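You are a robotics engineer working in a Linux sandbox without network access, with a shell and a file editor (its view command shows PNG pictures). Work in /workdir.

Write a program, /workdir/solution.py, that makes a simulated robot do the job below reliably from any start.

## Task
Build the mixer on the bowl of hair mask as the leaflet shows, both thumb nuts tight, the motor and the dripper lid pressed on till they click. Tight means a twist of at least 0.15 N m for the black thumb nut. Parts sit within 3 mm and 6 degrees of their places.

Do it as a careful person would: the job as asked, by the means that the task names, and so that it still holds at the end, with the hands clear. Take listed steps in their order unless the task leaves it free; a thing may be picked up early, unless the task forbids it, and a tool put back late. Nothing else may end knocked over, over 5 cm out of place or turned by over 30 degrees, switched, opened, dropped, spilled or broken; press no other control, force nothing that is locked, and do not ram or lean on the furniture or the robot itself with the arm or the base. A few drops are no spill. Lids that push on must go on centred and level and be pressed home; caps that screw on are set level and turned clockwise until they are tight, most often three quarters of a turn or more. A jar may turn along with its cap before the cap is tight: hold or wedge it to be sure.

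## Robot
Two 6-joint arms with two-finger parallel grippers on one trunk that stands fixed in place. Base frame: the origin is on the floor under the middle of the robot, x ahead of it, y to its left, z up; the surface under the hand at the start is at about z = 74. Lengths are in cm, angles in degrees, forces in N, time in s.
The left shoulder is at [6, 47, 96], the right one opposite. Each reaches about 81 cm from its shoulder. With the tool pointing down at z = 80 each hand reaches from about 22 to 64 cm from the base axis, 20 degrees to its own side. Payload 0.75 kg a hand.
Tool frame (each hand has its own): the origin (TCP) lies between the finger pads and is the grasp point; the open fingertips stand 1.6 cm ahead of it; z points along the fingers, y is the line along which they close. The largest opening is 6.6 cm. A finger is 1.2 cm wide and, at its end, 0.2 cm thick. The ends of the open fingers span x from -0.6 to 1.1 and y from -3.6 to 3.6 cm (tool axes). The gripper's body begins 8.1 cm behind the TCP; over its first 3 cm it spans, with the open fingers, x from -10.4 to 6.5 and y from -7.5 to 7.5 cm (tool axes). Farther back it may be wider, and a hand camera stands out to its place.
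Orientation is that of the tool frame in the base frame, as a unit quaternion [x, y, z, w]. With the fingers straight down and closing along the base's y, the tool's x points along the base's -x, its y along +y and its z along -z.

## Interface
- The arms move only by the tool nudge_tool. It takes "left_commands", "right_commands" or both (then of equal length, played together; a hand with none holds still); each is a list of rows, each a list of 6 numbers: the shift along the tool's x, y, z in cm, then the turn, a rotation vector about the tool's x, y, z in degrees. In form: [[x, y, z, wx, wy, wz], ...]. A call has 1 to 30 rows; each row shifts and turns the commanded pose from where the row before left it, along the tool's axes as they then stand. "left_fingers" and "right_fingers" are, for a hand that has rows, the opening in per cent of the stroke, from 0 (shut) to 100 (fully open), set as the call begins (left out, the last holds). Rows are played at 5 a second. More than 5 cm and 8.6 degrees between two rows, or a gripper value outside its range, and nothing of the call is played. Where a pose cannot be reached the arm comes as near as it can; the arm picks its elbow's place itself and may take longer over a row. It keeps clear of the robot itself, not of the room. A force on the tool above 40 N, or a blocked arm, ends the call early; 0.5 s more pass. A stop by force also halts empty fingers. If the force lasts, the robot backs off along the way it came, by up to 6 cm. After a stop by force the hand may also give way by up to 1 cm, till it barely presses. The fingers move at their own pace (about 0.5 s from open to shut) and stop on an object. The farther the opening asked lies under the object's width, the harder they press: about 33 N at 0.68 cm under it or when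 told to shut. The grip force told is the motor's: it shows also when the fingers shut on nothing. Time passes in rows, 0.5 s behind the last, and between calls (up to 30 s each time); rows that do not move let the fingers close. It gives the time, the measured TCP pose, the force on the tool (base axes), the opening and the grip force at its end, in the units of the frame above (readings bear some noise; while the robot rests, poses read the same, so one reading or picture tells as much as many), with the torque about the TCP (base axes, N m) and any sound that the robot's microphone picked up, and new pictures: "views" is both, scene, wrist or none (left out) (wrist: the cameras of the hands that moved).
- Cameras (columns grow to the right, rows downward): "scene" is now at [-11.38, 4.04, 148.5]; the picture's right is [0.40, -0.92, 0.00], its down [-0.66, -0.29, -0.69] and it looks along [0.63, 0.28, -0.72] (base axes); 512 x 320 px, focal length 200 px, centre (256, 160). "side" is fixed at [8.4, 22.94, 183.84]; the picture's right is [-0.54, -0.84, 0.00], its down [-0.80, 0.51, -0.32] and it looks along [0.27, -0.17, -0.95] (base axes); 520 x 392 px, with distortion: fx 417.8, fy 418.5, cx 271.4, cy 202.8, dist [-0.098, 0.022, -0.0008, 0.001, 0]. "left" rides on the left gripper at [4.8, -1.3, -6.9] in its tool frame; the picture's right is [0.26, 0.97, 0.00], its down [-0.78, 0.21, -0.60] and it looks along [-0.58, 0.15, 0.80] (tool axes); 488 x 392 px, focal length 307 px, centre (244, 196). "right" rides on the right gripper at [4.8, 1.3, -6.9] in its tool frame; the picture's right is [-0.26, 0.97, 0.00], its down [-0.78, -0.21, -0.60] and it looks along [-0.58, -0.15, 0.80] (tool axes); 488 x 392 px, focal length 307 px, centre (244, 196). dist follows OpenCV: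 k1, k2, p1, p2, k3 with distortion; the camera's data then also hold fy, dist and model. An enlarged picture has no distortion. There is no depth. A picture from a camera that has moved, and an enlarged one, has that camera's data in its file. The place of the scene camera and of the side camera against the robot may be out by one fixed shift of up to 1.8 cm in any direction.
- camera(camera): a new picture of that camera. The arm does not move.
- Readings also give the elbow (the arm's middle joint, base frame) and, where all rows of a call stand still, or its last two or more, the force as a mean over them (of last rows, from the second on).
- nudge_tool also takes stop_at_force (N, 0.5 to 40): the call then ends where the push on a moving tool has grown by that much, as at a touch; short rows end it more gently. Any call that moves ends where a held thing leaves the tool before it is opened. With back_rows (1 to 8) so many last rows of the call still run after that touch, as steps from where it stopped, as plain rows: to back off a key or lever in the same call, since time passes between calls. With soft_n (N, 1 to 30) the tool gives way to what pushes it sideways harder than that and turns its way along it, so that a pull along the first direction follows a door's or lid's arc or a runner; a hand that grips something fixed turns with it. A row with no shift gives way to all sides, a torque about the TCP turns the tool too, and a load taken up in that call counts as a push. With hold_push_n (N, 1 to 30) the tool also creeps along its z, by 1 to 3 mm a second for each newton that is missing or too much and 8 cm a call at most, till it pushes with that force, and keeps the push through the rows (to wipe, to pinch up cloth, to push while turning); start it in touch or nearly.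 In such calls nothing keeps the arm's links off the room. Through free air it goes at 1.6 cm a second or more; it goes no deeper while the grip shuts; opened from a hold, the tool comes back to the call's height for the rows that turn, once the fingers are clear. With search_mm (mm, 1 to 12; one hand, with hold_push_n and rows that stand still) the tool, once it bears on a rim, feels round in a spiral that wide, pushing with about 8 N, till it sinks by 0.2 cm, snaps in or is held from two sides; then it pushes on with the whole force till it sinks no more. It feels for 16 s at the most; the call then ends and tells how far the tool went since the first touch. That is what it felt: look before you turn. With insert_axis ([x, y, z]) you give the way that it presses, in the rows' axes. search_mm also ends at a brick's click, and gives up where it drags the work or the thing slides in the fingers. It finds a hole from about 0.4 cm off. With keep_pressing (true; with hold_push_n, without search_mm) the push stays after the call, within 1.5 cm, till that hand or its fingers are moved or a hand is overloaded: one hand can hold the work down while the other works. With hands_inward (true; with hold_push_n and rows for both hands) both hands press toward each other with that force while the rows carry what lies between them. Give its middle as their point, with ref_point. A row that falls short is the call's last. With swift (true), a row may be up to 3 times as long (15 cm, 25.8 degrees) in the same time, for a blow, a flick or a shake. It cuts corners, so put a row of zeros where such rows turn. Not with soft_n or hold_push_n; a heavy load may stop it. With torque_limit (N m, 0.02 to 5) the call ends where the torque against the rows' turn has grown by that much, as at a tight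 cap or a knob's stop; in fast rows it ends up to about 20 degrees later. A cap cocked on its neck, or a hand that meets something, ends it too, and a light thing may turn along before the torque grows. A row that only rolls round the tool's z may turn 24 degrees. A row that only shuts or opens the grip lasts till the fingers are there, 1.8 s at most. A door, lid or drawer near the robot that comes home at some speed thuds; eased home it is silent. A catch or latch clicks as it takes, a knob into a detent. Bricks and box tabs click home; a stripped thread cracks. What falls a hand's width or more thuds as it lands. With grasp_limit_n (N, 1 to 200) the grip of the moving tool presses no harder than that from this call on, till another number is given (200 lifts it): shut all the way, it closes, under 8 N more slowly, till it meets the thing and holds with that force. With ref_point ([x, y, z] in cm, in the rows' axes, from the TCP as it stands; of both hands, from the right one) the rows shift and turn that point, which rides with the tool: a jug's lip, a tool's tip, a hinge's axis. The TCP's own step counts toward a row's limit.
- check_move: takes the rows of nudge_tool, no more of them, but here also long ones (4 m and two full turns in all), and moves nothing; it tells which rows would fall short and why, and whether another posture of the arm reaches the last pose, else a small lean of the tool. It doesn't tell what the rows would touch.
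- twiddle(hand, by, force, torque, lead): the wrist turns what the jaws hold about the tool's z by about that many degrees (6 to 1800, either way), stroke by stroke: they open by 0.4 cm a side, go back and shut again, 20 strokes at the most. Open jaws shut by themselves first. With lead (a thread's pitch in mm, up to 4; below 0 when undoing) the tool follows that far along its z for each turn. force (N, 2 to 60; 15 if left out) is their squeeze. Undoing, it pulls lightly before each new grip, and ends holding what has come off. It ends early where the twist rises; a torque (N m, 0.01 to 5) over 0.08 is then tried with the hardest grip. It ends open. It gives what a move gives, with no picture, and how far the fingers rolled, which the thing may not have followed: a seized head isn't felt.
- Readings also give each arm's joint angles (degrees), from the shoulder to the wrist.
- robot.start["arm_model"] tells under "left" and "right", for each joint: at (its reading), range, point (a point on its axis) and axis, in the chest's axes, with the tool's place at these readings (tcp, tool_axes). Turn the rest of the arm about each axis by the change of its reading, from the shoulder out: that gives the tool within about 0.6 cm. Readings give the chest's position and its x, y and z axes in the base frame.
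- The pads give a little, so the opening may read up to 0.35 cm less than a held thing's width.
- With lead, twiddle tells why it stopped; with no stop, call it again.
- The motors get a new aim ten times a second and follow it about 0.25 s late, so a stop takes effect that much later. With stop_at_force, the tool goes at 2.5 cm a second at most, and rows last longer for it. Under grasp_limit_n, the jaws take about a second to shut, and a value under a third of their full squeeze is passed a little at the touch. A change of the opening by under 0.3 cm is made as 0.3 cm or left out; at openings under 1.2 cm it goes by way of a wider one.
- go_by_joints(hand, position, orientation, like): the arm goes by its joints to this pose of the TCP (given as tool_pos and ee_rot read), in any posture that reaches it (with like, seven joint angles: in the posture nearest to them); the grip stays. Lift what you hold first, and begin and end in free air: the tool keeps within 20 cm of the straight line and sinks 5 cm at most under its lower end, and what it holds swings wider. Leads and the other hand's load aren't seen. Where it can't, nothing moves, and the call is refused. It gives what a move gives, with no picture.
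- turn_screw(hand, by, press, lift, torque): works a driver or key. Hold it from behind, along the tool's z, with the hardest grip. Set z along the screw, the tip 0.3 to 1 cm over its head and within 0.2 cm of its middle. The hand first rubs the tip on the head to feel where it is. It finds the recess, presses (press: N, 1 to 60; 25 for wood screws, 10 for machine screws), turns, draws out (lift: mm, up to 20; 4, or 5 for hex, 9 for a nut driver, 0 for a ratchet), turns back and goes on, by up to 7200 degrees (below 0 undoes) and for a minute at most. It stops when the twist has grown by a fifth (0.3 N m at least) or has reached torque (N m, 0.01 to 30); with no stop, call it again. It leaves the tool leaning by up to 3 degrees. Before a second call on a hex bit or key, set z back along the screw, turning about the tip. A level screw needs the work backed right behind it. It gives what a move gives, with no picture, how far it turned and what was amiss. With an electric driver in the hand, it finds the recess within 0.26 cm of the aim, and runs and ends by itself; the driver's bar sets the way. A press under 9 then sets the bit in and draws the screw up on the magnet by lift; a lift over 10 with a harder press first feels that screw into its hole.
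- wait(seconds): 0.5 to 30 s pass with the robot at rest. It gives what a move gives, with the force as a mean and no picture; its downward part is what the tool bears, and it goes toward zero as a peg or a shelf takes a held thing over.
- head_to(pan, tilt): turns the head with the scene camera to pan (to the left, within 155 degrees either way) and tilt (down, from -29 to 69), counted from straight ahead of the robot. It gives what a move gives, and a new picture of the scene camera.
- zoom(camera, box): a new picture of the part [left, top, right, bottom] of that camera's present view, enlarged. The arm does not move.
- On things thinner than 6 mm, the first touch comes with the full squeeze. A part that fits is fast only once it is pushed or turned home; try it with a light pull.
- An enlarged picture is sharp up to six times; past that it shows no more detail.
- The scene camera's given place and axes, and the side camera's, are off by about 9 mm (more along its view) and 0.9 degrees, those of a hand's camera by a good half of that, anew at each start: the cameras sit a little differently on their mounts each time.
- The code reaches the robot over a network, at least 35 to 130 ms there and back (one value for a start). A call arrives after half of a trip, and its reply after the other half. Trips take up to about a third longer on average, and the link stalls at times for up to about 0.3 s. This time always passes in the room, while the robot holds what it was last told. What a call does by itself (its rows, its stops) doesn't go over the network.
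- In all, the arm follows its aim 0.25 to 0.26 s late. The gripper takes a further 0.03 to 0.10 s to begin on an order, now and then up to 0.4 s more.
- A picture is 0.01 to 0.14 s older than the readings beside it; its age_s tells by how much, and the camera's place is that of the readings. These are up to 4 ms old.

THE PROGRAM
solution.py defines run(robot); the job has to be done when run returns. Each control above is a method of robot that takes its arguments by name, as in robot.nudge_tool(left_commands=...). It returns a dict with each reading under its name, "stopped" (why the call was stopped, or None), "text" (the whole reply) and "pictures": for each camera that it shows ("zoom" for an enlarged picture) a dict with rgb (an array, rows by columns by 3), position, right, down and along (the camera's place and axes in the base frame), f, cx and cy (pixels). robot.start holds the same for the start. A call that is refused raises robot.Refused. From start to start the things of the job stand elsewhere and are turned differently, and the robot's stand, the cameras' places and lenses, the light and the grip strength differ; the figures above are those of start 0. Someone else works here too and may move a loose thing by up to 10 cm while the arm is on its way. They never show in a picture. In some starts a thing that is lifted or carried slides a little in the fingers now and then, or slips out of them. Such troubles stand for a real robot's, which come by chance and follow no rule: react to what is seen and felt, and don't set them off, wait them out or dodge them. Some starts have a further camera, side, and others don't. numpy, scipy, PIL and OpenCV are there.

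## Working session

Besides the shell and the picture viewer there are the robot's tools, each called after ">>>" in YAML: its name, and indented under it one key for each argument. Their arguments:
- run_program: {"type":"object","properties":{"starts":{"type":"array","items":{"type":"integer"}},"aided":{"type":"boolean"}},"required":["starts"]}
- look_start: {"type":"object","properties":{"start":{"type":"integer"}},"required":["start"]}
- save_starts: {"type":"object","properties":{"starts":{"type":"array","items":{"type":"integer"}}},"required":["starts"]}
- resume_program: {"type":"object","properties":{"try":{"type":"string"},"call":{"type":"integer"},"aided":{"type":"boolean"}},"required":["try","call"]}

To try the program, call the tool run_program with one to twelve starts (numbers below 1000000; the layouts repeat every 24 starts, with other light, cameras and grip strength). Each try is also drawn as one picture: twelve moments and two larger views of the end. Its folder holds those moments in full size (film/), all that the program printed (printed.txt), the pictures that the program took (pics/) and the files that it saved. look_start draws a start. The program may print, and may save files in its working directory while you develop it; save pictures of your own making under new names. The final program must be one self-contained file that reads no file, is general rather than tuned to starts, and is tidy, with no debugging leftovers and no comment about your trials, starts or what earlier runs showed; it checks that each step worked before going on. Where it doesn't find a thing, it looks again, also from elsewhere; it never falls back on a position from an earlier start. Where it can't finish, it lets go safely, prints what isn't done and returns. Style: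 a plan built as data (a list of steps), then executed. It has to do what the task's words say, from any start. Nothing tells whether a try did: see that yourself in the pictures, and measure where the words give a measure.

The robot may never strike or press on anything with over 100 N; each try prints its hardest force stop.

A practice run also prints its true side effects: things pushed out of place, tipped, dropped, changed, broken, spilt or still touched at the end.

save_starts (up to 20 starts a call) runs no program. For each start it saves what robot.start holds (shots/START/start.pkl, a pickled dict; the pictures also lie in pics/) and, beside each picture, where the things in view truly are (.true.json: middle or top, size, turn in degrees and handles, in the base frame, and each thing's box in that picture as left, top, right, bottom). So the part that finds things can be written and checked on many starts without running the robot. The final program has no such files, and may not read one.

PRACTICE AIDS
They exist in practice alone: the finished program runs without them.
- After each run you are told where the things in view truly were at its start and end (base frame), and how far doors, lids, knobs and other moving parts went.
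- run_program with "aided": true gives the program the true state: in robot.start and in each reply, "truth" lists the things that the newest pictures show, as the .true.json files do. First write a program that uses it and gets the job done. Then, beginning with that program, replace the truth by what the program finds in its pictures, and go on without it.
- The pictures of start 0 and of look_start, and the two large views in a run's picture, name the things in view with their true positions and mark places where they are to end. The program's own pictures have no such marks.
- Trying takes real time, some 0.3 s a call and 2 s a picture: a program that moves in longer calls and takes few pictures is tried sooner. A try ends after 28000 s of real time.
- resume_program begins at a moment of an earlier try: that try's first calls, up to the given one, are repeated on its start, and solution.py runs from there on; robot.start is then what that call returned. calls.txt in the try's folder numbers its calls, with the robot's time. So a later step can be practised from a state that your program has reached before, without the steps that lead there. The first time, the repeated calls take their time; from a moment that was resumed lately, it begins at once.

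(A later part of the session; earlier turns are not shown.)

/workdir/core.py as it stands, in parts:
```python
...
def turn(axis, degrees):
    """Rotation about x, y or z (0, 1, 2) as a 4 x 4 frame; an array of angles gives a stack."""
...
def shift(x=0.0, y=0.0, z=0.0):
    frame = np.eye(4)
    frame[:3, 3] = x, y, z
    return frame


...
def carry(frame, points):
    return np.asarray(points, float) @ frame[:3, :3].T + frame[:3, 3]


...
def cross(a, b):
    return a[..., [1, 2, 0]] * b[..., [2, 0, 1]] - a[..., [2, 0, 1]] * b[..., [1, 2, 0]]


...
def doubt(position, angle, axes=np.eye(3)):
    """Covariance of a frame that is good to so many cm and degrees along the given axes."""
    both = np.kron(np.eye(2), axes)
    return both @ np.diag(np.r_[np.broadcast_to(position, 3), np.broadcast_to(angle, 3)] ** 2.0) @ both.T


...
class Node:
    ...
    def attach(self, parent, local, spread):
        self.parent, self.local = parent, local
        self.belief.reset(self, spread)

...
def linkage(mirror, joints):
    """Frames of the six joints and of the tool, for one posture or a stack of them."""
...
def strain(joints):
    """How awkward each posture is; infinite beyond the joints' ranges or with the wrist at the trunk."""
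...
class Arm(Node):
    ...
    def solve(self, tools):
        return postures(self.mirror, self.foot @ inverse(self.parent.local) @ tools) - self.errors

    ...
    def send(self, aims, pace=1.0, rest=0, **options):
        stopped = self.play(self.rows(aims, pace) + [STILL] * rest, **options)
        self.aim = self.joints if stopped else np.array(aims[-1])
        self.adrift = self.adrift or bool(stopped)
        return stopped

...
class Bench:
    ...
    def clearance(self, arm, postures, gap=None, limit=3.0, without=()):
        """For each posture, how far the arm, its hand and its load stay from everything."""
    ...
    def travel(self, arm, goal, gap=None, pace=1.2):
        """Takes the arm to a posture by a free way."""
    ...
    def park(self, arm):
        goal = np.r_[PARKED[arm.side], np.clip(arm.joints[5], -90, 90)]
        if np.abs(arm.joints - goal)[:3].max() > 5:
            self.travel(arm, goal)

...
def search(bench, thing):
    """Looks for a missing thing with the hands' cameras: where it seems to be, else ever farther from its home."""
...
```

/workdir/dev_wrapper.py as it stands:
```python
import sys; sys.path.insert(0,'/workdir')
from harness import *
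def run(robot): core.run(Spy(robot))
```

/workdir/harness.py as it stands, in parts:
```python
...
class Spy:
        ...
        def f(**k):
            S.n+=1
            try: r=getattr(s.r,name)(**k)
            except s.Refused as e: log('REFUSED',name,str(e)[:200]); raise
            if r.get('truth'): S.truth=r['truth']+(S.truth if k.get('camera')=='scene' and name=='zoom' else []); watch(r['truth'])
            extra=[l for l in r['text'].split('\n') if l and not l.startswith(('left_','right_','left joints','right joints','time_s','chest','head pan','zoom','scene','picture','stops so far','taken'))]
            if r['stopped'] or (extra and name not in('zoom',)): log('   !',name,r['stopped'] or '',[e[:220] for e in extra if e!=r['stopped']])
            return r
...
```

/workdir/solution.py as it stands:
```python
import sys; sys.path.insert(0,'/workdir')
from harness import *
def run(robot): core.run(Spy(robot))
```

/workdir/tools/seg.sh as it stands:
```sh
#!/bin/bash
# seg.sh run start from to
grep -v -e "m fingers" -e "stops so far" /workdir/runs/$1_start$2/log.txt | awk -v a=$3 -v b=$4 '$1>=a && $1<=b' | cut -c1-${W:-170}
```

```bash
cd /workdir && for s in 41 42 43 51 54 57 58 61; do echo "== $s"; awk '/STEP drip pin/{p=1} p' runs/042_start$s/log.txt | grep -e PICK -e PASS -e FIT -e MISHAP -e SEAT -e "PUT DOWN" -e IDENT -e "fingers .* 2.5" -e "sink to" -e "travel" | awk '/travel/{t=$0;next} /sink to/{s=$0; n++; next} /FIT/{print $0, substr(t,index(t,"[")); next} /fingers/{if(n)print n" sinks, last",substr(s,1,60); n=0; next} {print}' | cut -c1-130; done
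```

```text
== 41
1009 IDENT drip pin [ 54.87 -15.3   78.79] tilt 0 true [0.47 0.9  0.09] 0
1009 PICK right drip pin pitch 60 w 1.5 at [ 54.87 -15.3   78.79]
1017 PASS right [-135, -135, -135, -150, -150, -150, -150, -150]
1034 PASS left [60, 60, 60, 60, 60, 60, 60, 60]
1050 PASS right [-150, -150, -150, -150, -150, -150, -150, -150]
1067 PASS left [60, 60, 60, 60, 60, 60, 60, 60]
1082 FIT right drip pin pitch 60 [68. 59. 27. -4. 36.  5.] short -0.1
1087 MISHAP drip pin: the right hand is held up
1090 FIT right drip pin pitch 60 [68. 59. 27. -4. 36.  5.] short -0.2
1095 MISHAP drip pin: the right hand is held up
1098 FIT right drip pin pitch 60 [68. 59. 27. -4. 36.  5.] short -0.2
1102 MISHAP drip pin: the right hand is held up
1104 PUT DOWN right
1130 MISHAP drip pin: the drip pin is not where it was thought to be
1152 MISHAP drip pin: the drip pin is not where it was thought to be
1174 IDENT drip pin [34.68 -0.33 75.4 ] tilt 88 true [ 0.28  0.67 -0.1 ] 90
1174 PICK right drip pin pitch 60 w 1.5 at [34.68 -0.33 75.4 ]
1182 PASS right [-150, -150, -150, -150, -150, -150, -150, -150]
1199 PASS left [60, 60, 60, 60, 60, 60, 60, 60]
1215 PASS right [-135, -135, -135, -135, -150, -150, -150, -150]
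1231 PASS left [60, 60, 60, 60, 60, 60, 60, 60]
1246 PASS right [-135, -135, -135, -135, -150, -150, -150, -150]
1262 PASS left [60, 60, 60, 60, 60, 60, 60, 60]
1278 PASS right [-135, -135, -135, -135, -150, -150, -150, -150]
1294 PASS left [60, 60, 60, 60, 60, 60, 60, 60]
1309 MISHAP drip pin: the drip pin does not get to its place
1310 PUT DOWN right
1336 IDENT drip pin [34.75 -0.35 75.39] tilt 88 true [ 0.35  0.65 -0.11] 90
1336 PICK right drip pin pitch -75 w 1.5 at [34.75 -0.35 75.39]
1349 FIT right drip pin pitch -75 [ 63.  54.  47.  72.  21. 107.] short -0.2
14 sinks, last 1373   sink to -0.25 at 0.03 aside [0. 0.] off [ 0.01  0.16 
1378 SEAT drip pin [ 0.19 -0.06  0.55]
1389 MISHAP The mixer is built.
== 42
 992 IDENT drip pin [ 55.64 -17.22  78.66] tilt 0 true [ 0.14  0.28 -0.04] 0
 992 PICK right drip pin pitch 75 w 1.5 at [ 55.64 -17.22  78.66]
1003 FIT right drip pin pitch 72 [ 49.  62.  28.  44.  27. -47.] short -0.0
26 sinks, last 1070   sink to 2.20 at 2.84 aside [-0.   -0.22] off [-0.    
1083 MISHAP drip pin: the drip pin is not where it was thought to be
1104 IDENT drip pin [54.23  8.3  74.2 ] tilt 86 true [ 0.53  0.3  -0.3 ] 84
1114 PUT DOWN left
1127 IDENT drip pin [37.5  -0.17 75.23] tilt 83 true [ 0.1   0.33 -0.07] 84
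1127 PICK left drip pin pitch 75 w 1.5 at [37.5  -0.17 75.23]
1141 FIT left drip pin pitch 76 [ 53.  46.  62. -71.  92. 108.] short -0.2
14 sinks, last 1161   sink to -0.25 at 0.03 aside [0. 0.] off [ 0.12 -0.04 
1166 SEAT drip pin [0.15 0.04 0.33]
1196 MISHAP The mixer is built.
== 43
 918 IDENT drip pin [ 60.34 -17.31  78.7 ] tilt 0 true [-0.16  0.19 -0.  ] 0
 918 PICK right drip pin pitch 45 w 1.5 at [ 60.34 -17.31  78.7 ]
 928 FIT right drip pin pitch 44 [61. 51. 32. -5. 53.  6.] short -0.2
11 sinks, last  947   sink to -0.25 at 0.05 aside [0. 0.] off [ 0.04 -0.03 
 952 SEAT drip pin [ 0.04 -0.02  0.17]
 962 MISHAP The mixer is built.
== 51
1148 IDENT drip pin [ 60.62 -26.99  78.71] tilt 0 true [0.12 0.51 0.01] 0
1148 PICK right drip pin pitch 60 w 1.5 at [ 60.62 -26.99  78.71]
1159 FIT right drip pin pitch 59 [ 51.  57.  29.  27.  40. -33.] short -0.1
1163 MISHAP drip pin: the right hand is held up
1166 FIT right drip pin pitch 59 [ 51.  57.  29.  27.  40. -33.] short -0.1
1170 MISHAP drip pin: the right hand is held up
1173 FIT right drip pin pitch 59 [ 51.  57.  29.  27.  40. -33.] short -0.2
10 sinks, last 1195   sink to -0.25 at 0.08 aside [0.08 0.08] off [-0.1   0
1200 SEAT drip pin [ 0.24 -0.02  0.26]
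1210 MISHAP The mixer is built.
== 54
1245 IDENT drip pin [ 55.34 -12.44  78.68] tilt 0 true [-0.06  0.06 -0.02] 0
1245 PICK right drip pin pitch 30 w 1.5 at [ 55.34 -12.44  78.68]
1254 PASS right [-120, -120, -105, -105, 105, 120, 120, 105]
1269 PASS left [-150, -150, -150, 150, 150, 150, -135, -135]
1283 PASS right [0, 0, 0, 0, 0, 0, 0, 0]
1301 FIT left drip pin pitch 0 [32.  5. 96. -1. 80. -6.] short -0.2
14 sinks, last 1325   sink to -0.25 at -0.09 aside [0. 0.] off [ 0.15 -0.02
1330 SEAT drip pin [ 0.18 -0.08  1.25]
1339 MISHAP The mixer is built.
== 57
1007 IDENT drip pin [ 54.69 -17.41  78.68] tilt 0 true [ 0.19  0.49 -0.02] 0
1007 PICK right drip pin pitch 30 w 1.5 at [ 54.69 -17.41  78.68]
1017 PASS right [-120, -120, 120, -105, -120, 120, -105, -120]
1030 PASS left [-150, -150, -150, 150, 150, 150, -135, -135]
1045 PASS right [0, 0, 0, 0, 0, 0, 0, 0]
1061 FIT left drip pin pitch -1 [32. 27. 64.  2. 91. -4.] short -0.2
14 sinks, last 1083   sink to -0.25 at -0.02 aside [0. 0.] off [ 0.21 -0.18
1088 SEAT drip pin [ 0.09 -0.01  0.4 ]
1097 MISHAP The mixer is built.
== 58
 840 IDENT drip pin [ 60.34 -17.    78.73] tilt 0 true [ 0.44 -0.    0.03] 0
 840 PICK right drip pin pitch -60 w 1.5 at [ 60.34 -17.    78.73]
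 852 FIT right drip pin pitch -59 [ 50.  48.  46.  37.  34. 136.] short -0.2
15 sinks, last  877   sink to -0.25 at 0.03 aside [0. 0.] off [ 0.1   0.05 
 882 SEAT drip pin [ 0.15 -0.09  0.87]
 892 MISHAP The mixer is built.
== 61
 977 IDENT drip pin [ 56.22 -17.44  78.69] tilt 0 true [ 0.72  0.06 -0.01] 0
 977 PICK right drip pin pitch 30 w 1.5 at [ 56.22 -17.44  78.69]
 985 PASS right [-120, -105, -120, 105, -90, 120, -105, 120]
 998 PASS left [-150, -150, -150, 150, 150, 150, -135, -135]
1015 PASS right [0, 0, 0, 0, 0, 0, 0, 0]
1033 FIT left drip pin pitch 0 [27. 31. 57. -4. 93. -2.] short -0.2
14 sinks, last 1055   sink to -0.25 at 0.03 aside [0. 0.] off [-0.04 -0.04 
1060 SEAT drip pin [ 0.05 -0.02  0.43]
1069 MISHAP The mixer is built.
```

```bash
cd /workdir && for d in runs/042_start*; do echo "== ${d##*_}: $(grep -e PICK -e PASS -e FIT -e STAGE -e MISHAP -e "PUT DOWN" -e "FETCH" $d/log.txt | awk '/PICK/{printf " | %s:%s%s", $4, substr($3,1,1), $(NF>11? (($5=="pitch")?6:7):6); next} /PASS/{printf " P"; next} /STAGE/{printf " S"; next} /FIT/{printf " F%s%s", substr($3,1,1), $NF; next} /MISHAP/{printf " !"; next} /PUT/{printf " D"; next} /FETCH/{printf " N"}')"; done
```

```text
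== start40:  | beater:l-15 Fl-15 | beater:l0 Fl0 | lid:l0 Fl0 | bush:l-15 Fl-15 | bush:l0 Fl-11 | orange:l15 Fl15 | orange:l-45 Fl-45 | blue:l45 Fl45 | cover:l15 Fl15 | thumb:r-30 S | thumb:l0 Fl0 N ! N ! N ! N ! N ! N ! N ! N ! !
== start41:  | beater:l0 Fl0 | beater:l0 Fl0 | lid:l0 Fl0 ! Fl0 | bush:l-15 Fl-14 | bush:l-105 P S | bush:l0 Fl0 | orange:r-45 Fr-45 | orange:l15 Fl15 | blue:r60 Fr60 | cover:l30 Fl30 | thumb:r180 P Fl0 | thumb:r15 ! | thumb:r-30 S | thumb:l0 Fl-2 | motor:r-105 P Fl0 | dripper:l30 Fl30 | dripper:r0 S | dripper:l0 Fl0 | drip:r60 P P P P Fr60 ! Fr60 ! Fr60 ! D ! ! | drip:r60 P P P P P P P P ! D | drip:r-75 Fr-75 !
== start42:  | beater:l0 Fl0 | beater:l0 Fl0 | lid:l0 Fl0 | bush:l-60 Fl-60 | bush:l-120 P S | bush:l0 ! | bush:l0 Fl0 | orange:l0 Fl0 | orange:l15 Fl15 | blue:l45 Fl45 | cover:l15 Fl14 ! | thumb:r30 S | thumb:l0 Fl0 | thumb:r165 P Fl-1 ! | motor:r-120 P Fl0 | dripper:l45 P P Fl-1 | dripper:r0 S | dripper:l0 Fl0 | drip:r75 Fr72 ! N D | drip:l75 Fl76 !
== start43:  ! | beater:l0 Fl0 | beater:l0 Fl0 | lid:l0 Fl0 | bush:l-15 Fl-15 | bush:l-45 Fl-45 | orange:l0 Fl0 | orange:r-45 S | orange:l0 Fl0 | blue:l60 Fl60 | cover:l-30 Fl-30 | thumb:r0 S | thumb:l0 P P Fl0 | thumb:r180 P Fl0 | motor:r105 P ! P Fl0 | dripper:r45 Fr45 | dripper:r45 Fr45 | drip:r45 Fr44 !
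== start49:  | beater:l0 Fl0 | beater:l0 Fl0 | lid:l0 Fl-1 | bush:l0 Fl0 | bush:l0 Fl0 | orange:l0 Fl0 | orange:l-30 ! | orange:l15 Fl15 | blue:r-60 Fr-60 | cover:l30 Fl29 | thumb:l0 Fl0 | thumb:r-30 S | thumb:l0 Fl3 | motor:r105 P Fl-1 | dripper:l30 Fl30 | dripper:r-30 S | dripper:l0 Fl0 | drip:r60 Fr58 ! P ! Fr93 ! ! ! ! ! ! !
== start51:  | beater:l0 Fl0 | beater:l75 ! N | beater:l45 ! Fl47 | lid:l0 Fl0 | bush:l0 Fl0 | bush:l0 Fl0 | orange:l0 Fl0 | orange:r-45 Fr-45 | blue:r45 Fr45 | cover:r0 S | cover:l15 Fl15 | thumb:r0 S | thumb:l0 ! | thumb:r0 S | thumb:l0 Fl1 | thumb:r0 S | thumb:l0 Fl0 ! ! | motor:r45 Fr46 | dripper:r30 P Fl-91 | dripper:r-15 P P P Fl1 | drip:r60 Fr59 ! Fr59 ! Fr59 !
== start53:  | beater:l0 Fl0 | beater:l-15 Fl-15 | lid:l0 Fl0 | bush:l-120 P S | bush:l0 Fl0 | bush:l0 Fl0 | orange:l0 Fl0 | orange:l15 Fl15 | blue:l75 Fl75 | cover:l15 Fl16 | thumb:r0 S | thumb:l0 Fl1 | thumb:r-30 S | thumb:l0 Fl1 | motor:r-105 P Fl0 | dripper:l30 Fl29 | dripper:r15 S | dripper:l0 Fl0 | drip:r75 Fr71 ! Fr71 !
== start54:  ! ! | beater:l60 Fl61 ! Fl61 | beater:l60 Fl59 | lid:l0 Fl0 | bush:l-15 Fl-16 | bush:l0 ! | bush:l0 Fl-1 | orange:l0 Fl0 | orange:l30 Fl30 | blue:r0 S | blue:l0 Fl1 | cover:l0 Fl0 | thumb:l0 Fl0 | thumb:r-30 S | thumb:l0 Fl-5 | motor:r-120 P ! | motor:r-120 P Fl0 N D | dripper:l-45 Fl-45 | dripper:r-15 S | dripper:l0 Fl0 | drip:r30 P P P Fl0 !
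== start56:  ! | beater:l0 Fl0 | beater:l0 Fl0 | lid:l0 Fl-1 | bush:l0 Fl1 | bush:l0 Fl0 | orange:l0 Fl0 | orange:l0 Fl0 | blue:l45 Fl45 | cover:l30 Fl31 N ! | thumb:r180 P Fl0 N ! N ! N ! N ! N ! N ! N ! N ! !
== start57:  | beater:l-15 Fl-15 | beater:l0 Fl0 | lid:l0 Fl-1 | bush:l-15 ! | bush:l0 Fl0 | bush:l-120 P S | bush:l0 Fl1 | orange:l0 Fl0 | orange:l0 Fl0 | blue:r-45 Fr-45 | cover:l30 Fl31 | thumb:r-150 ! | thumb:r-30 S | thumb:l0 Fl1 | thumb:r-135 P Fl-1 | motor:r45 Fr45 ! Fr45 | dripper:r15 P Fl105 | dripper:r0 S | dripper:l0 Fl0 | drip:r30 P P P Fl-1 !
== start58:  | beater:l0 Fl0 | beater:l0 Fl1 | lid:l0 Fl0 | bush:l0 Fl1 | bush:l0 Fl0 | orange:l0 Fl0 | orange:l30 Fl29 | blue:r0 S | blue:l0 Fl0 | cover:l45 Fl46 | thumb:r30 S | thumb:l0 Fl0 | thumb:r30 S | thumb:l0 Fl0 | motor:r-105 P Fl0 | dripper:r45 Fr45 | dripper:r45 Fr45 | drip:r-60 Fr-59 !
== start61:  ! | beater:l-15 Fl-15 | beater:l0 Fl0 | lid:l0 Fl0 | bush:l-15 Fl-25 | bush:l0 ! | bush:l0 Fl0 | orange:l0 Fl1 | orange:l30 Fl30 | blue:r60 P ! P ! P ! D | blue:l0 Fl1 | cover:l30 ! | cover:l30 Fl30 N D | thumb:r180 P Fl0 | thumb:r0 S | thumb:l0 Fl0 | motor:r-120 P Fl0 | dripper:r-90 P Fl0 | dripper:r30 S | dripper:l0 Fl0 | drip:r30 P P P Fl0 !
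```

```bash
cd /workdir && cat > exp2.py <<'E'
import sys; sys.path.insert(0,'/workdir')
from harness import *
def run(robot):
    robot=Spy(robot); b=Bench(robot); f=open('exp.jsonl','w')
    for t in b.things: t.attach(None,shift(200,0,0),doubt(1,1))
    for arm in b.arms: b.park(arm)
    rnd=np.random.default_rng(int(robot.start['left_tool_pos'][0]*100))
    for arm in b.arms:
        n=0
        while n<16:
            T=shift(rnd.uniform(28,60),-arm.mirror*rnd.uniform(-20,55),rnd.uniform(92,100))@turn(2,rnd.uniform(0,360))@turn(1,180+rnd.choice([0,0,20,45,70]))@turn(2,rnd.uniform(0,360))
            p=arm.solve(T)
            if strain(p)>1.2 or p[2]<36 or b.clearance(arm,p[None],limit=8)[0]<7: continue
            n+=1
            try: b.travel(arm,p)
            except Mishap: continue
            base=arm.aim.copy()
            for k in range(8):
                a0=arm.aim.copy(); q0=arm.joints.copy()
                a=a0+np.where(np.abs(a0-base)>2,-np.sign(a0-base),rnd.choice([-1,1],6))*rnd.uniform((0.6,2.2,1.5,0.8,0.8,0.8),(1.5,3.2,3,2,2,2))
                arm.send([a],0.5,1)
                f.write(json.dumps(dict(side=arm.side,n=n,a0=a0.tolist(),aim=arm.aim.tolist(),q=arm.joints.tolist(),q0=q0.tolist()))+'\n')
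        b.park(arm)
E
cp exp2.py solution.py
```

```text
(no output)
```

>>> run_program:
  starts: [53,49,58,41]
  aided: true

```text
start 53: the program ran to its end; ended at 507 s after 301 calls; force stops 0; side effects: none; picture: runs/044_start53/film.png
truly, at the start (base frame, cm): mixer bowl middle [42.7, 22.6, 78.4], turned 66.0 degrees; wire beater middle [37.0, 50.2, 80.0], turned -94.0 degrees; grey bush middle [27.1, 54.0, 75.0], turned -79.0 degrees; orange gear middle [33.0, 3.0, 75.6], turned -90.0 degrees; wire beater middle [34.7, 38.1, 80.0], turned -55.0 degrees; grey bush middle [35.3, 66.8, 74.7], turned -119.0 degrees; orange gear middle [33.9, -5.8, 75.6], turned -128.0 degrees; bowl lid middle [50.5, 45.6, 77.5], turned 165.0 degrees; blue gear middle [29.4, -21.0, 75.8], turned -93.0 degrees; gear cover middle [43.2, -1.0, 77.2], turned -90.0 degrees; oil dripper middle [56.6, -1.2, 77.9], turned 39.0 degrees; red drip pin middle [55.5, -12.5, 78.7], turned -90.0 degrees; black thumb nut middle [48.4, -10.7, 75.8], turned -86.0 degrees; black thumb nut middle [36.3, -16.8, 75.8], turned -137.0 degrees; cordless motor middle [44.8, -19.0, 77.0], turned 116.0 degrees; dripper lid middle [59.9, -19.4, 75.5], turned 11.0 degrees
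truly, at the end (base frame, cm): mixer bowl middle [42.7, 22.6, 78.4], turned 66.0 degrees; wire beater middle [37.0, 50.2, 80.0], turned -94.0 degrees; grey bush middle [27.1, 54.0, 75.0], turned -79.0 degrees; orange gear middle [33.0, 3.0, 75.6], turned -90.0 degrees; wire beater middle [34.7, 38.1, 80.0], turned -55.0 degrees; grey bush middle [35.3, 66.8, 74.7], turned -119.0 degrees; orange gear middle [33.9, -5.8, 75.6], turned -128.0 degrees; bowl lid middle [50.5, 45.6, 77.5], turned 165.0 degrees; blue gear middle [29.4, -21.0, 75.8], turned -93.0 degrees; gear cover middle [43.2, -1.0, 77.2], turned -90.0 degrees; oil dripper middle [56.6, -1.2, 77.9], turned 39.0 degrees; red drip pin middle [55.5, -12.5, 78.7], turned -90.0 degrees; black thumb nut middle [48.4, -10.7, 75.8], turned -86.0 degrees; black thumb nut middle [36.3, -16.8, 75.8], turned -137.0 degrees; cordless motor middle [44.8, -19.0, 77.0], turned 116.0 degrees; dripper lid middle [59.9, -19.4, 75.5], turned 11.0 degrees

start 49: the program ran to its end; ended at 530 s after 302 calls; force stops 0; side effects: none; picture: runs/044_start49/film.png
truly, at the start (base frame, cm): mixer bowl middle [38.7, 21.0, 78.4], turned -114.0 degrees; wire beater middle [30.0, 72.0, 79.2], turned -123.0 degrees; grey bush middle [36.1, 56.3, 75.5], turned -72.0 degrees; orange gear middle [31.1, 3.2, 75.6], turned 30.0 degrees; wire beater middle [38.8, 62.5, 80.0], turned 5.0 degrees; grey bush middle [33.6, 61.9, 75.5], turned -146.0 degrees; orange gear middle [30.8, -13.1, 75.6], turned 146.0 degrees; bowl lid middle [53.0, 58.0, 77.5], turned -75.0 degrees; blue gear middle [33.4, -21.6, 75.9], turned -110.0 degrees; gear cover middle [42.1, -2.2, 77.2], turned -95.0 degrees; oil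 dripper middle [55.8, 3.6, 77.9], turned 79.0 degrees; red drip pin middle [54.9, -15.3, 78.7], turned -95.0 degrees; black thumb nut middle [52.4, -10.4, 75.8], turned 88.0 degrees; black thumb nut middle [33.6, -2.8, 75.8], turned -91.0 degrees; cordless motor middle [49.0, -17.4, 77.0], turned 48.0 degrees; dripper lid middle [58.0, -8.0, 75.5], turned -99.0 degrees
truly, at the end (base frame, cm): mixer bowl middle [38.7, 21.0, 78.4], turned -114.0 degrees; wire beater middle [30.0, 72.0, 79.2], turned -123.0 degrees; grey bush middle [36.1, 56.3, 75.5], turned -72.0 degrees; orange gear middle [31.1, 3.2, 75.6], turned 30.0 degrees; wire beater middle [38.8, 62.5, 80.0], turned 5.0 degrees; grey bush middle [33.6, 61.9, 75.5], turned -146.0 degrees; orange gear middle [30.8, -13.1, 75.6], turned 146.0 degrees; bowl lid middle [53.0, 58.0, 77.5], turned -75.0 degrees; blue gear middle [33.4, -21.6, 75.9], turned -110.0 degrees; gear cover middle [42.1, -2.2, 77.2], turned -95.0 degrees; oil dripper middle [55.8, 3.6, 77.9], turned 79.0 degrees; red drip pin middle [54.9, -15.3, 78.7], turned -95.0 degrees; black thumb nut middle [52.4, -10.4, 75.8], turned 88.0 degrees; black thumb nut middle [33.6, -2.8, 75.8], turned -91.0 degrees; cordless motor middle [49.0, -17.4, 77.0], turned 48.0 degrees; dripper lid middle [58.0, -8.0, 75.5], turned -99.0 degrees

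start 58: the program ran to its end; ended at 495 s after 301 calls; force stops 0; side effects: none; picture: runs/044_start58/film.png
truly, at the start (base frame, cm): mixer bowl middle [49.0, 19.0, 78.4], turned -17.0 degrees; wire beater middle [35.9, 49.8, 80.0], turned -143.0 degrees; grey bush middle [36.0, 59.0, 75.5], turned -33.0 degrees; orange gear middle [36.0, 0.5, 75.6], turned 160.0 degrees; wire beater middle [52.1, 57.7, 80.0], turned -16.0 degrees; grey bush middle [42.9, 61.9, 74.8], turned 11.0 degrees; orange gear middle [34.1, -13.1, 75.6], turned 57.0 degrees; bowl lid middle [51.6, 40.7, 77.5], turned 75.0 degrees; blue gear middle [39.5, -23.7, 76.1], turned 140.0 degrees; gear cover middle [47.4, -5.6, 77.2], turned -90.0 degrees; oil dripper middle [63.0, -3.0, 77.9], turned -91.0 degrees; red drip pin middle [59.8, -17.1, 78.7], turned -90.0 degrees; black thumb nut middle [57.2, -13.4, 75.8], turned 124.0 degrees; black thumb nut middle [65.6, -23.6, 75.0], turned -27.0 degrees; cordless motor middle [51.1, -22.8, 77.0], turned 108.0 degrees; dripper lid middle [50.4, -16.0, 75.5], turned -76.0 degrees
truly, at the end (base frame, cm): mixer bowl middle [49.0, 19.0, 78.4], turned -17.0 degrees; wire beater middle [35.9, 49.8, 80.0], turned -143.0 degrees; grey bush middle [36.0, 59.0, 75.5], turned -33.0 degrees; orange gear middle [36.0, 0.5, 75.6], turned 160.0 degrees; wire beater middle [52.1, 57.7, 80.0], turned -16.0 degrees; grey bush middle [42.9, 61.9, 74.8], turned 11.0 degrees; orange gear middle [34.1, -13.1, 75.6], turned 57.0 degrees; bowl lid middle [51.6, 40.7, 77.5], turned 75.0 degrees; blue gear middle [39.5, -23.7, 76.1], turned 140.0 degrees; gear cover middle [47.4, -5.6, 77.2], turned -90.0 degrees; oil dripper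 middle [63.0, -3.0, 77.9], turned -91.0 degrees; red drip pin middle [59.8, -17.1, 78.7], turned -90.0 degrees; black thumb nut middle [57.2, -13.4, 75.8], turned 124.0 degrees; black thumb nut middle [65.6, -23.6, 75.0], turned -27.0 degrees; cordless motor middle [51.1, -22.8, 77.0], turned 108.0 degrees; dripper lid middle [50.4, -16.0, 75.5], turned -76.0 degrees

start 41: the program ran to its end; ended at 508 s after 302 calls; force stops 0; side effects: none; picture: runs/044_start41/film.png
truly, at the start (base frame, cm): mixer bowl middle [39.9, 20.2, 78.4], turned -129.0 degrees; wire beater middle [43.1, 61.9, 80.0], turned 40.0 degrees; grey bush middle [28.5, 58.0, 75.0], turned 86.0 degrees; orange gear middle [51.4, -7.6, 75.6], turned -16.0 degrees; wire beater middle [36.9, 53.5, 80.0], turned -21.0 degrees; grey bush middle [30.9, 49.2, 75.5], turned -66.0 degrees; orange gear middle [28.6, -8.6, 75.6], turned -33.0 degrees; bowl lid middle [51.6, 44.3, 77.5], turned 102.0 degrees; blue gear middle [59.5, -8.0, 75.8], turned -115.0 degrees; gear cover middle [41.8, -5.1, 77.2], turned -88.0 degrees; oil dripper middle [57.1, 1.9, 77.9], turned 40.0 degrees; red drip pin middle [54.4, -16.2, 78.7], turned -88.0 degrees; black thumb nut middle [60.8, -25.2, 75.0], turned -89.0 degrees; black thumb nut middle [47.3, -28.7, 75.0], turned -11.0 degrees; cordless motor middle [30.9, -0.2, 77.0], turned -145.0 degrees; dripper lid middle [33.1, -24.0, 75.5], turned -141.0 degrees
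truly, at the end (base frame, cm): mixer bowl middle [39.9, 20.2, 78.4], turned -129.0 degrees; wire beater middle [43.1, 61.9, 80.0], turned 40.0 degrees; grey bush middle [28.5, 58.0, 75.0], turned 86.0 degrees; orange gear middle [51.4, -7.6, 75.6], turned -16.0 degrees; wire beater middle [36.9, 53.5, 80.0], turned -21.0 degrees; grey bush middle [30.9, 49.2, 75.5], turned -66.0 degrees; orange gear middle [28.6, -8.6, 75.6], turned -33.0 degrees; bowl lid middle [51.6, 44.3, 77.5], turned 102.0 degrees; blue gear middle [59.5, -8.0, 75.8], turned -115.0 degrees; gear cover middle [41.8, -5.1, 77.2], turned -88.0 degrees; oil dripper middle [57.1, 1.9, 77.9], turned 40.0 degrees; red drip pin middle [54.4, -16.2, 78.7], turned -88.0 degrees; black thumb nut middle [60.8, -25.2, 75.0], turned -89.0 degrees; black thumb nut middle [47.3, -28.7, 75.0], turned -11.0 degrees; cordless motor middle [30.9, -0.2, 77.0], turned -145.0 degrees; dripper lid middle [33.1, -24.0, 75.5], turned -141.0 degrees
```

```bash
cd /workdir && cp dev_wrapper.py solution.py; cat > tools/servo2.py <<'E'
import sys; sys.path.insert(0,'/workdir')
from harness import *
np.set_printoptions(precision=3)
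def levers(m,q):
    L=np.array(linkage(m,q)); axes=L[np.arange(6),:3,[2,1,1,0,1,0]]*np.where([1,0,0,1,0,1],m,1)[:,None]
    pts=[L[2][:3,3],L[4][:3,3],carry(L[6],(0,0,-10)),carry(L[6],(5,0,-10))]
    return np.array([-cross(axes,p-L[:6,:3,3])[:,2] for p in pts]).T   # lever of gravity at each joint
for run in sorted(glob.glob('runs/044_*')):
  for side in('left','right'):
    D=[d for d in map(json.loads,open(run+'/exp.jsonl')) if d['side']==side]; m=1 if side=='right' else -1
    off=np.array([np.subtract(d['aim'],d['q']) for d in D]); way=np.sign([np.subtract(d['aim'],d['a0']) for d in D])
    Lv=np.array([levers(m,np.array(d['q'])) for d in D])
    out=[]
    for j in range(6):
        g={0:0*Lv[:,0,0],1:(Lv[:,1,0]+Lv[:,1,1]+Lv[:,1,2])/3,2:(Lv[:,2,1]+Lv[:,2,2])/2}.get(j,Lv[:,j,2])
        g0=np.mean(np.abs(g)) if j in(1,2) else 0
        X=np.c_[np.ones(len(D)),g-g0,way[:,j],way[:,j]*(np.abs(g)-g0)]
        c=np.linalg.lstsq(X,off[:,j],rcond=None)[0]; r=off[:,j]-X@c
        grp=np.array([d['n'] for d in D]); r2=r-np.array([r[grp==k].mean() for k in grp])
        out.append('j%d g0 %.0f %s sd %.2f/%.2f'%(j,g0,c,r.std(),r2.std()))
    print(run[-2:],side); print('\n'.join('    '+o for o in out))
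E
python3 tools/servo2.py
```

```text
41 left
    j0 g0 0 [-0.02   0.     0.128  0.   ] sd 0.13/0.11
    j1 g0 30 [-0.899 -0.03   0.669  0.016] sd 0.18/0.15
    j2 g0 28 [-0.466  0.01   0.346 -0.005] sd 0.27/0.23
    j3 g0 0 [-0.034 -0.053  0.122  0.009] sd 0.15/0.15
    j4 g0 0 [ 0.078 -0.02   0.126 -0.003] sd 0.22/0.18
    j5 g0 0 [-0.086  0.     0.145 -0.   ] sd 0.23/0.21
41 right
    j0 g0 0 [-0.025  0.     0.096  0.   ] sd 0.12/0.10
    j1 g0 33 [-0.868 -0.03   0.7    0.015] sd 0.18/0.17
    j2 g0 28 [-0.441 -0.002  0.402 -0.006] sd 0.29/0.26
    j3 g0 0 [ 0.034 -0.038  0.165  0.006] sd 0.15/0.14
    j4 g0 0 [-0.046 -0.042  0.17   0.003] sd 0.21/0.18
    j5 g0 0 [-0.023  0.     0.089 -0.   ] sd 0.21/0.18
49 left
    j0 g0 0 [0.087 0.    0.123 0.   ] sd 0.16/0.13
    j1 g0 32 [-1.075 -0.038  0.684  0.014] sd 0.24/0.20
    j2 g0 29 [-0.224  0.031  0.398 -0.031] sd 0.40/0.32
    j3 g0 0 [-0.035 -0.044  0.175 -0.005] sd 0.15/0.13
    j4 g0 0 [-0.07  -0.015  0.181  0.007] sd 0.28/0.24
    j5 g0 0 [ 0.049 -0.     0.129  0.   ] sd 0.23/0.19
49 right
    j0 g0 0 [-0.026  0.     0.149  0.   ] sd 0.12/0.10
    j1 g0 34 [-0.971 -0.024  0.699  0.014] sd 0.17/0.16
    j2 g0 28 [-0.476 -0.015  0.46  -0.014] sd 0.30/0.25
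    j3 g0 0 [ 0.036 -0.042  0.17   0.003] sd 0.17/0.14
    j4 g0 0 [ 0.023 -0.015  0.154  0.   ] sd 0.25/0.22
    j5 g0 0 [0.005 0.    0.178 0.   ] sd 0.20/0.17
53 left
    j0 g0 0 [0.032 0.    0.136 0.   ] sd 0.15/0.13
    j1 g0 31 [-0.841 -0.019  0.666  0.016] sd 0.21/0.18
    j2 g0 29 [-0.671 -0.043  0.282 -0.012] sd 0.36/0.28
    j3 g0 0 [ 0.041 -0.024  0.127 -0.004] sd 0.20/0.18
    j4 g0 0 [ 0.118 -0.002  0.17   0.017] sd 0.25/0.22
    j5 g0 0 [ 0.015 -0.     0.1   -0.   ] sd 0.30/0.23
53 right
    j0 g0 0 [-0.129  0.     0.159  0.   ] sd 0.48/0.26
    j1 g0 35 [-0.922 -0.024  0.739  0.017] sd 0.23/0.20
    j2 g0 28 [-0.497 -0.022  0.339  0.003] sd 0.35/0.27
    j3 g0 0 [ 0.056 -0.048  0.12   0.002] sd 0.16/0.15
    j4 g0 0 [-0.012 -0.015  0.168 -0.005] sd 0.23/0.20
    j5 g0 0 [ 0.035 -0.     0.175 -0.   ] sd 0.21/0.19
58 left
    j0 g0 0 [0.107 0.    0.172 0.   ] sd 0.10/0.09
    j1 g0 33 [-0.93  -0.033  0.719  0.015] sd 0.13/0.11
    j2 g0 28 [-0.373  0.013  0.458  0.01 ] sd 0.21/0.16
    j3 g0 0 [-0.06  -0.045  0.163 -0.012] sd 0.14/0.13
    j4 g0 0 [-0.101 -0.014  0.156 -0.002] sd 0.17/0.15
    j5 g0 0 [0.061 0.    0.138 0.   ] sd 0.19/0.17
58 right
    j0 g0 0 [-0.05   0.     0.129  0.   ] sd 0.10/0.10
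    j1 g0 31 [-0.918 -0.028  0.663  0.017] sd 0.13/0.11
    j2 g0 27 [-0.328 -0.005  0.331 -0.006] sd 0.20/0.17
    j3 g0 0 [ 0.048 -0.05   0.145 -0.   ] sd 0.13/0.13
    j4 g0 0 [-0.103 -0.031  0.183  0.002] sd 0.18/0.17
    j5 g0 0 [-0.063  0.     0.126 -0.   ] sd 0.17/0.15
```

```bash
cd /workdir && python3 - <<'E'
import glob,re,collections
S=collections.defaultdict(list)
for f in sorted(glob.glob('runs/04[012]_*/log.txt')):
    L=open(f).read().split('\n')
    for i,l in enumerate(L):
        m=re.search(r'SEAT (.*) \[',l)
        if m:
            for k in range(i-1,i-40,-1):
                mm=re.search(r' m [lr] '+m[1]+r' score ([\d.]+) seen (\d+)',L[k])
                if mm: S[m[1]].append((float(mm[1]),int(mm[2]))); break
for k,v in S.items(): v.sort(); print(k,len(v),v[:8],'median',v[len(v)//2])
E
```

```text
beater 56 [(0.31, 129), (0.37, 108), (0.37, 150), (0.38, 137), (0.38, 145), (0.39, 153), (0.4, 124), (0.41, 117)] median (0.49, 141)
lid 28 [(0.36, 189), (0.42, 209), (0.43, 224), (0.44, 210), (0.44, 215), (0.44, 262), (0.44, 264), (0.46, 216)] median (0.51, 258)
bush 55 [(0.48, 226), (0.49, 233), (0.5, 232), (0.55, 223), (0.56, 224), (0.56, 238), (0.57, 222), (0.58, 232)] median (0.69, 231)
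orange gear 54 [(0.48, 433), (0.51, 414), (0.51, 443), (0.51, 466), (0.53, 451), (0.54, 458), (0.55, 405), (0.57, 432)] median (0.65, 465)
blue gear 26 [(0.4, 302), (0.42, 309), (0.43, 321), (0.44, 300), (0.45, 302), (0.45, 319), (0.46, 221), (0.46, 296)] median (0.47, 279)
cover 26 [(0.32, 181), (0.41, 161), (0.43, 213), (0.44, 189), (0.44, 195), (0.45, 194), (0.47, 191), (0.47, 192)] median (0.51, 234)
thumb nut 115 [(0.41, 211), (0.42, 210), (0.42, 210), (0.44, 209), (0.44, 213), (0.45, 208), (0.45, 214), (0.46, 211)] median (0.56, 211)
motor 21 [(0.54, 169), (0.55, 71), (0.57, 176), (0.58, 184), (0.61, 182), (0.62, 177), (0.63, 180), (0.64, 153)] median (0.66, 183)
dripper 19 [(0.49, 250), (0.51, 248), (0.58, 251), (0.58, 251), (0.6, 192), (0.6, 206), (0.61, 212), (0.61, 239)] median (0.63, 151)
dripper lid 20 [(0.59, 298), (0.64, 297), (0.72, 304), (0.73, 303), (0.73, 317), (0.74, 306), (0.79, 302), (0.8, 302)] median (0.82, 297)
drip pin 15 [(0.21, 42), (0.69, 52), (0.71, 49), (0.75, 52), (0.75, 61), (0.76, 57), (0.78, 58), (0.8, 46)] median (0.8, 46)
```

```bash
cd /workdir && for x in "61 52 61" "43 58 67" "56 73 82"; do set -- $x; echo "== $1"; W=150 tools/seg.sh 042 $1 $2 $3 | grep -e beater -e MISHAP | tail -22; done
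```

```text
== 61
  57 STEP beater 1
  61   spot beater MISSING [0.14 0.14 0.13]
  61   spot beater [31.2  39.16 80.  ] tilt 0 true [ 0.5  -0.04  0.  ] 0 [0.41 0.41 0.17]
  61   spot beater MISSING [0.26 0.24 0.23]
  61 MISHAP beater 1: the beater is not where it was thought to be
== 43
  60 STEP beater 1
  64   spot beater MISSING [0.17 0.16 0.14]
  64   spot beater MISSING [0.17 0.16 0.14]
  67   m FAIL l beater score 0.13 seen 194 step [-0.2   0.05 -0.19  5.46  0.45 -3.22] chi 4 true [-0.02 -0.75 -3.47] tilt 116.6/0
  67   m FAIL l beater score 0.03 seen 188 step [-0.2   0.27  0.5   4.46 -0.35  1.1 ] chi 1 true [-0.02 -0.75 -3.47] tilt 116.6/0
  67   m FAIL l beater score 0.06 seen 195 step [-0.09  0.16 -0.71 -0.33  6.91 -0.38] chi 4 true [-0.81  1.5  -3.58] tilt 89.0/0
  67   m FAIL l beater score 0.08 seen 162 step [ -0.02  -0.11   0.49   5.44 -16.33   1.24] chi 4 true [-0.81  1.5  -3.58] tilt 89.0/0
  67   m FAIL l beater score 0.06 seen 182 step [-0.12  0.25 -0.94  1.59  3.71 -2.23] chi 9 true [-0.67  1.11 -2.69] tilt 64.5/0
  67   m FAIL l beater score 0.08 seen 149 step [-0.13  0.1  -0.6  -2.16 -5.3  -7.94] chi 4 true [-0.67  1.11 -2.69] tilt 64.5/0
  67   m FAIL l beater score 0.03 seen 189 step [ 0.08  0.21  0.44 -9.94  8.01  5.57] chi 6 true [-0.63 -0.15 -3.47] tilt 94.6/0
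  67   m FAIL l beater score 0.11 seen 196 step [-0.01  0.07 -0.15  3.46  1.53  0.7 ] chi 0 true [-0.63 -0.15 -3.47] tilt 94.6/0
  67   m FAIL l beater score 0.18 seen 229 step [ 0.06 -2.24  0.11 -5.58  2.46  2.14] chi 22 true [ 0.64 -0.44 -3.8 ] tilt 112.3/0
  67   m FAIL l beater score 0.10 seen 236 step [ -0.05  -1.45  -0.18 -15.26   1.89  10.15] chi 5 true [ 0.64 -0.44 -3.8 ] tilt 112.3/0
  67   m FAIL l beater score 0.06 seen 195 step [-0.41  0.02 -1.22 -6.43  6.58 -1.57] chi 4 true [ 1.3   0.4  -3.46] tilt 96.8/0
  67   m FAIL l beater score 0.08 seen 193 step [ 0.02 -0.03  0.1  -5.1  -1.99  2.82] chi 1 true [ 1.3   0.4  -3.46] tilt 96.8/0
  67   m FAIL l beater score 0.13 seen 194 step [-0.2   0.05 -0.19  5.46  0.45 -3.22] chi 4 true [-0.02 -0.75 -3.47] tilt 116.6/0
  67   m FAIL l beater score 0.03 seen 188 step [-0.2   0.27  0.5   4.46 -0.35  1.1 ] chi 1 true [-0.02 -0.75 -3.47] tilt 116.6/0
  67 MISHAP beater 1: the beater is not where it was thought to be
== 56
  75 STEP beater 1
  79   spot beater MISSING [0.27 0.27 0.17]
  79   spot beater MISSING [0.27 0.27 0.17]
  82   m FAIL l beater score 0.15 seen 212 step [ 0.57 -0.12 -0.58 12.51  1.33  7.1 ] chi 8 true [ 1.38 -0.64 -3.52] tilt 88.8/0
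  82   m FAIL l beater score 0.08 seen 222 step [-0.15 -0.34 -0.88  7.89  2.18 -0.23] chi 3 true [ 1.38 -0.64 -3.52] tilt 88.8/0
  82   m FAIL l beater score 0.10 seen 167 step [ -0.49   0.25  -3.34  15.79 -32.23   1.71] chi 18 true [-0.02 -1.12 -3.07] tilt 85.8/0
  82   m FAIL l beater score 0.07 seen 247 step [ 0.57 -0.62  1.03  5.08  8.33  7.99] chi 4 true [-0.02 -1.12 -3.07] tilt 85.8/0
  82   m FAIL l beater score 0.03 seen 220 step [ 0.05  0.54 -0.73  6.8  -2.03 -2.79] chi 1 true [-1.21 -1.7  -3.5 ] tilt 116.2/0
  82   m FAIL l beater score 0.11 seen 170 step [-0.09  0.38 -0.33  6.89 -2.05 -3.5 ] chi 1 true [-1.21 -1.7  -3.5 ] tilt 116.2/0
  82   m FAIL l beater score 0.19 seen 192 step [  0.61   0.59  -0.27 -19.77   6.17   1.32] chi 11 true [ 1.74 -1.53 -4.3 ] tilt 92.6/0
  82   m FAIL l beater score 0.17 seen 206 step [ 0.46  0.21 -0.86 -2.86  2.01 -1.7 ] chi 4 true [ 1.74 -1.53 -4.3 ] tilt 92.6/0
  82   m FAIL l beater score 0.15 seen 212 step [ 0.57 -0.12 -0.58 12.51  1.33  7.1 ] chi 8 true [ 1.38 -0.64 -3.52] tilt 88.8/0
  82   m FAIL l beater score 0.08 seen 222 step [-0.15 -0.34 -0.88  7.89  2.18 -0.23] chi 3 true [ 1.38 -0.64 -3.52] tilt 88.8/0
  82 MISHAP beater 1: the beater is not where it was thought to be
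```

```bash
cd /workdir && for s in 43 56 61; do echo == $s; grep -e "spot beater" -e "IDENT beater" -e SEARCH runs/042_start$s/log.txt | head -12 | cut -c1-150; done; ls runs/042_start43/m | head -80 | tail -30 | tr '\n' ' '
```

```text
== 43
  18   spot beater [36.9  38.19 80.  ] tilt 0 true [-0.5   0.09  0.  ] 0 [0.51 0.42 0.36]
  18   spot beater [36.9  38.19 80.  ] tilt 0 true [-0.5   0.09  0.  ] 0 [0.51 0.42 0.36]
  64   spot beater MISSING [0.17 0.16 0.14]
  64   spot beater MISSING [0.17 0.16 0.14]
  81   spot beater [37.24 38.14 80.  ] tilt 0 true [-0.16  0.04  0.  ] 0 [0.54 0.54 0.36]
  81   spot beater [55.32 35.8  80.  ] tilt 0 true [-0.18  0.1   0.  ] 0 [0.4  0.36 0.33]
  85   spot beater [37.08 38.43 80.  ] tilt 0 true [-0.32  0.33  0.  ] 0 [0.46 0.45 0.2 ]
  88 IDENT beater [37.12 38.34 80.12] tilt 0 true [-0.28  0.24  0.12] 0
 125   spot beater [55.37 36.07 80.  ] tilt 0 true [-0.13  0.37  0.  ] 0 [0.44 0.44 0.24]
 128 IDENT beater [55.26 36.05 80.22] tilt 0 true [-0.24  0.35  0.22] 0
== 56
  18   spot beater [58.07 45.78 80.01] tilt 0 true [-2.73 -1.52  0.01] 0 [0.49 0.46 0.41]
  18   spot beater [58.07 45.78 80.01] tilt 0 true [-2.73 -1.52  0.01] 0 [0.49 0.46 0.41]
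  79   spot beater MISSING [0.27 0.27 0.17]
  79   spot beater MISSING [0.27 0.27 0.17]
  96   spot beater [61.   46.64 80.  ] tilt 0 true [ 0.2  -0.66  0.  ] 0 [0.48 0.48 0.39]
  96   spot beater [33.73 62.22 79.2 ] tilt 0 true [ 0.73 -0.48  0.  ] 0 [0.46 0.41 0.33]
 100   spot beater [60.91 47.29 80.01] tilt 0 true [ 0.11 -0.01  0.01] 0 [0.42 0.32 0.24]
 103 IDENT beater [60.92 47.28 79.99] tilt 0 true [ 0.12 -0.02 -0.01] 0
 136   spot beater [33.22 62.78 79.2 ] tilt 0 true [0.22 0.08 0.  ] 0 [0.4  0.31 0.16]
 139 IDENT beater [33.21 62.82 79.29] tilt 0 true [0.21 0.12 0.09] 0
== 61
  18   spot beater [28.38 38.87 80.  ] tilt 0 true [-2.32 -0.33  0.  ] 0 [0.52 0.52 0.39]
  18   spot beater [28.38 38.87 80.  ] tilt 0 true [-2.32 -0.33  0.  ] 0 [0.52 0.52 0.39]
  61   spot beater MISSING [0.14 0.14 0.13]
  61   spot beater [31.2  39.16 80.  ] tilt 0 true [ 0.5  -0.04  0.  ] 0 [0.41 0.41 0.17]
  61   spot beater MISSING [0.26 0.24 0.23]
  75   spot beater [31.08 39.18 80.  ] tilt 0 true [ 0.38 -0.02  0.  ] 0 [0.52 0.52 0.37]
  75   spot beater [45.54 35.69 80.01] tilt 0 true [0.54 0.09 0.01] 0 [0.49 0.38 0.37]
  79   spot beater [31.18 39.17 80.  ] tilt 0 true [ 0.48 -0.03  0.  ] 0 [0.39 0.38 0.2 ]
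  82 IDENT beater [31.17 39.14 80.02] tilt 0 true [ 0.47 -0.06  0.02] 0
 116   spot beater [45.52 35.61 80.01] tilt 0 true [0.52 0.01 0.01] 0 [0.43 0.43 0.24]
 119 IDENT beater [45.52 35.58 80.  ] tilt 0 true [ 0.52 -0.02 -0.  ] 0
 542 SEARCH thumb nut
0237_bush.jpg 0237_lid.jpg 0242_bush.jpg 0245_bush.jpg 0253_bush.jpg 0256_bush.jpg 0257_bush.jpg 0257_lid.jpg 0273_lid.jpg 0274_bush.jpg 0276_beater.jpg 0276_bush.jpg 0276_lid.jpg 0282_orangegear.jpg 0285_orangegear.jpg 0293_orangegear.jpg 0299_orangegear.jpg 0300_beater.jpg 0300_bush.jpg 0300_lid.jpg 0314_lid.jpg 0315_orangegear.jpg 0317_beater.jpg 0317_bush.jpg 0317_lid.jpg 0317_orangegear.jpg 0323_orangegear.jpg 0326_orangegear.jpg 0334_orangegear.jpg 0337_orangegear.jpg 
```

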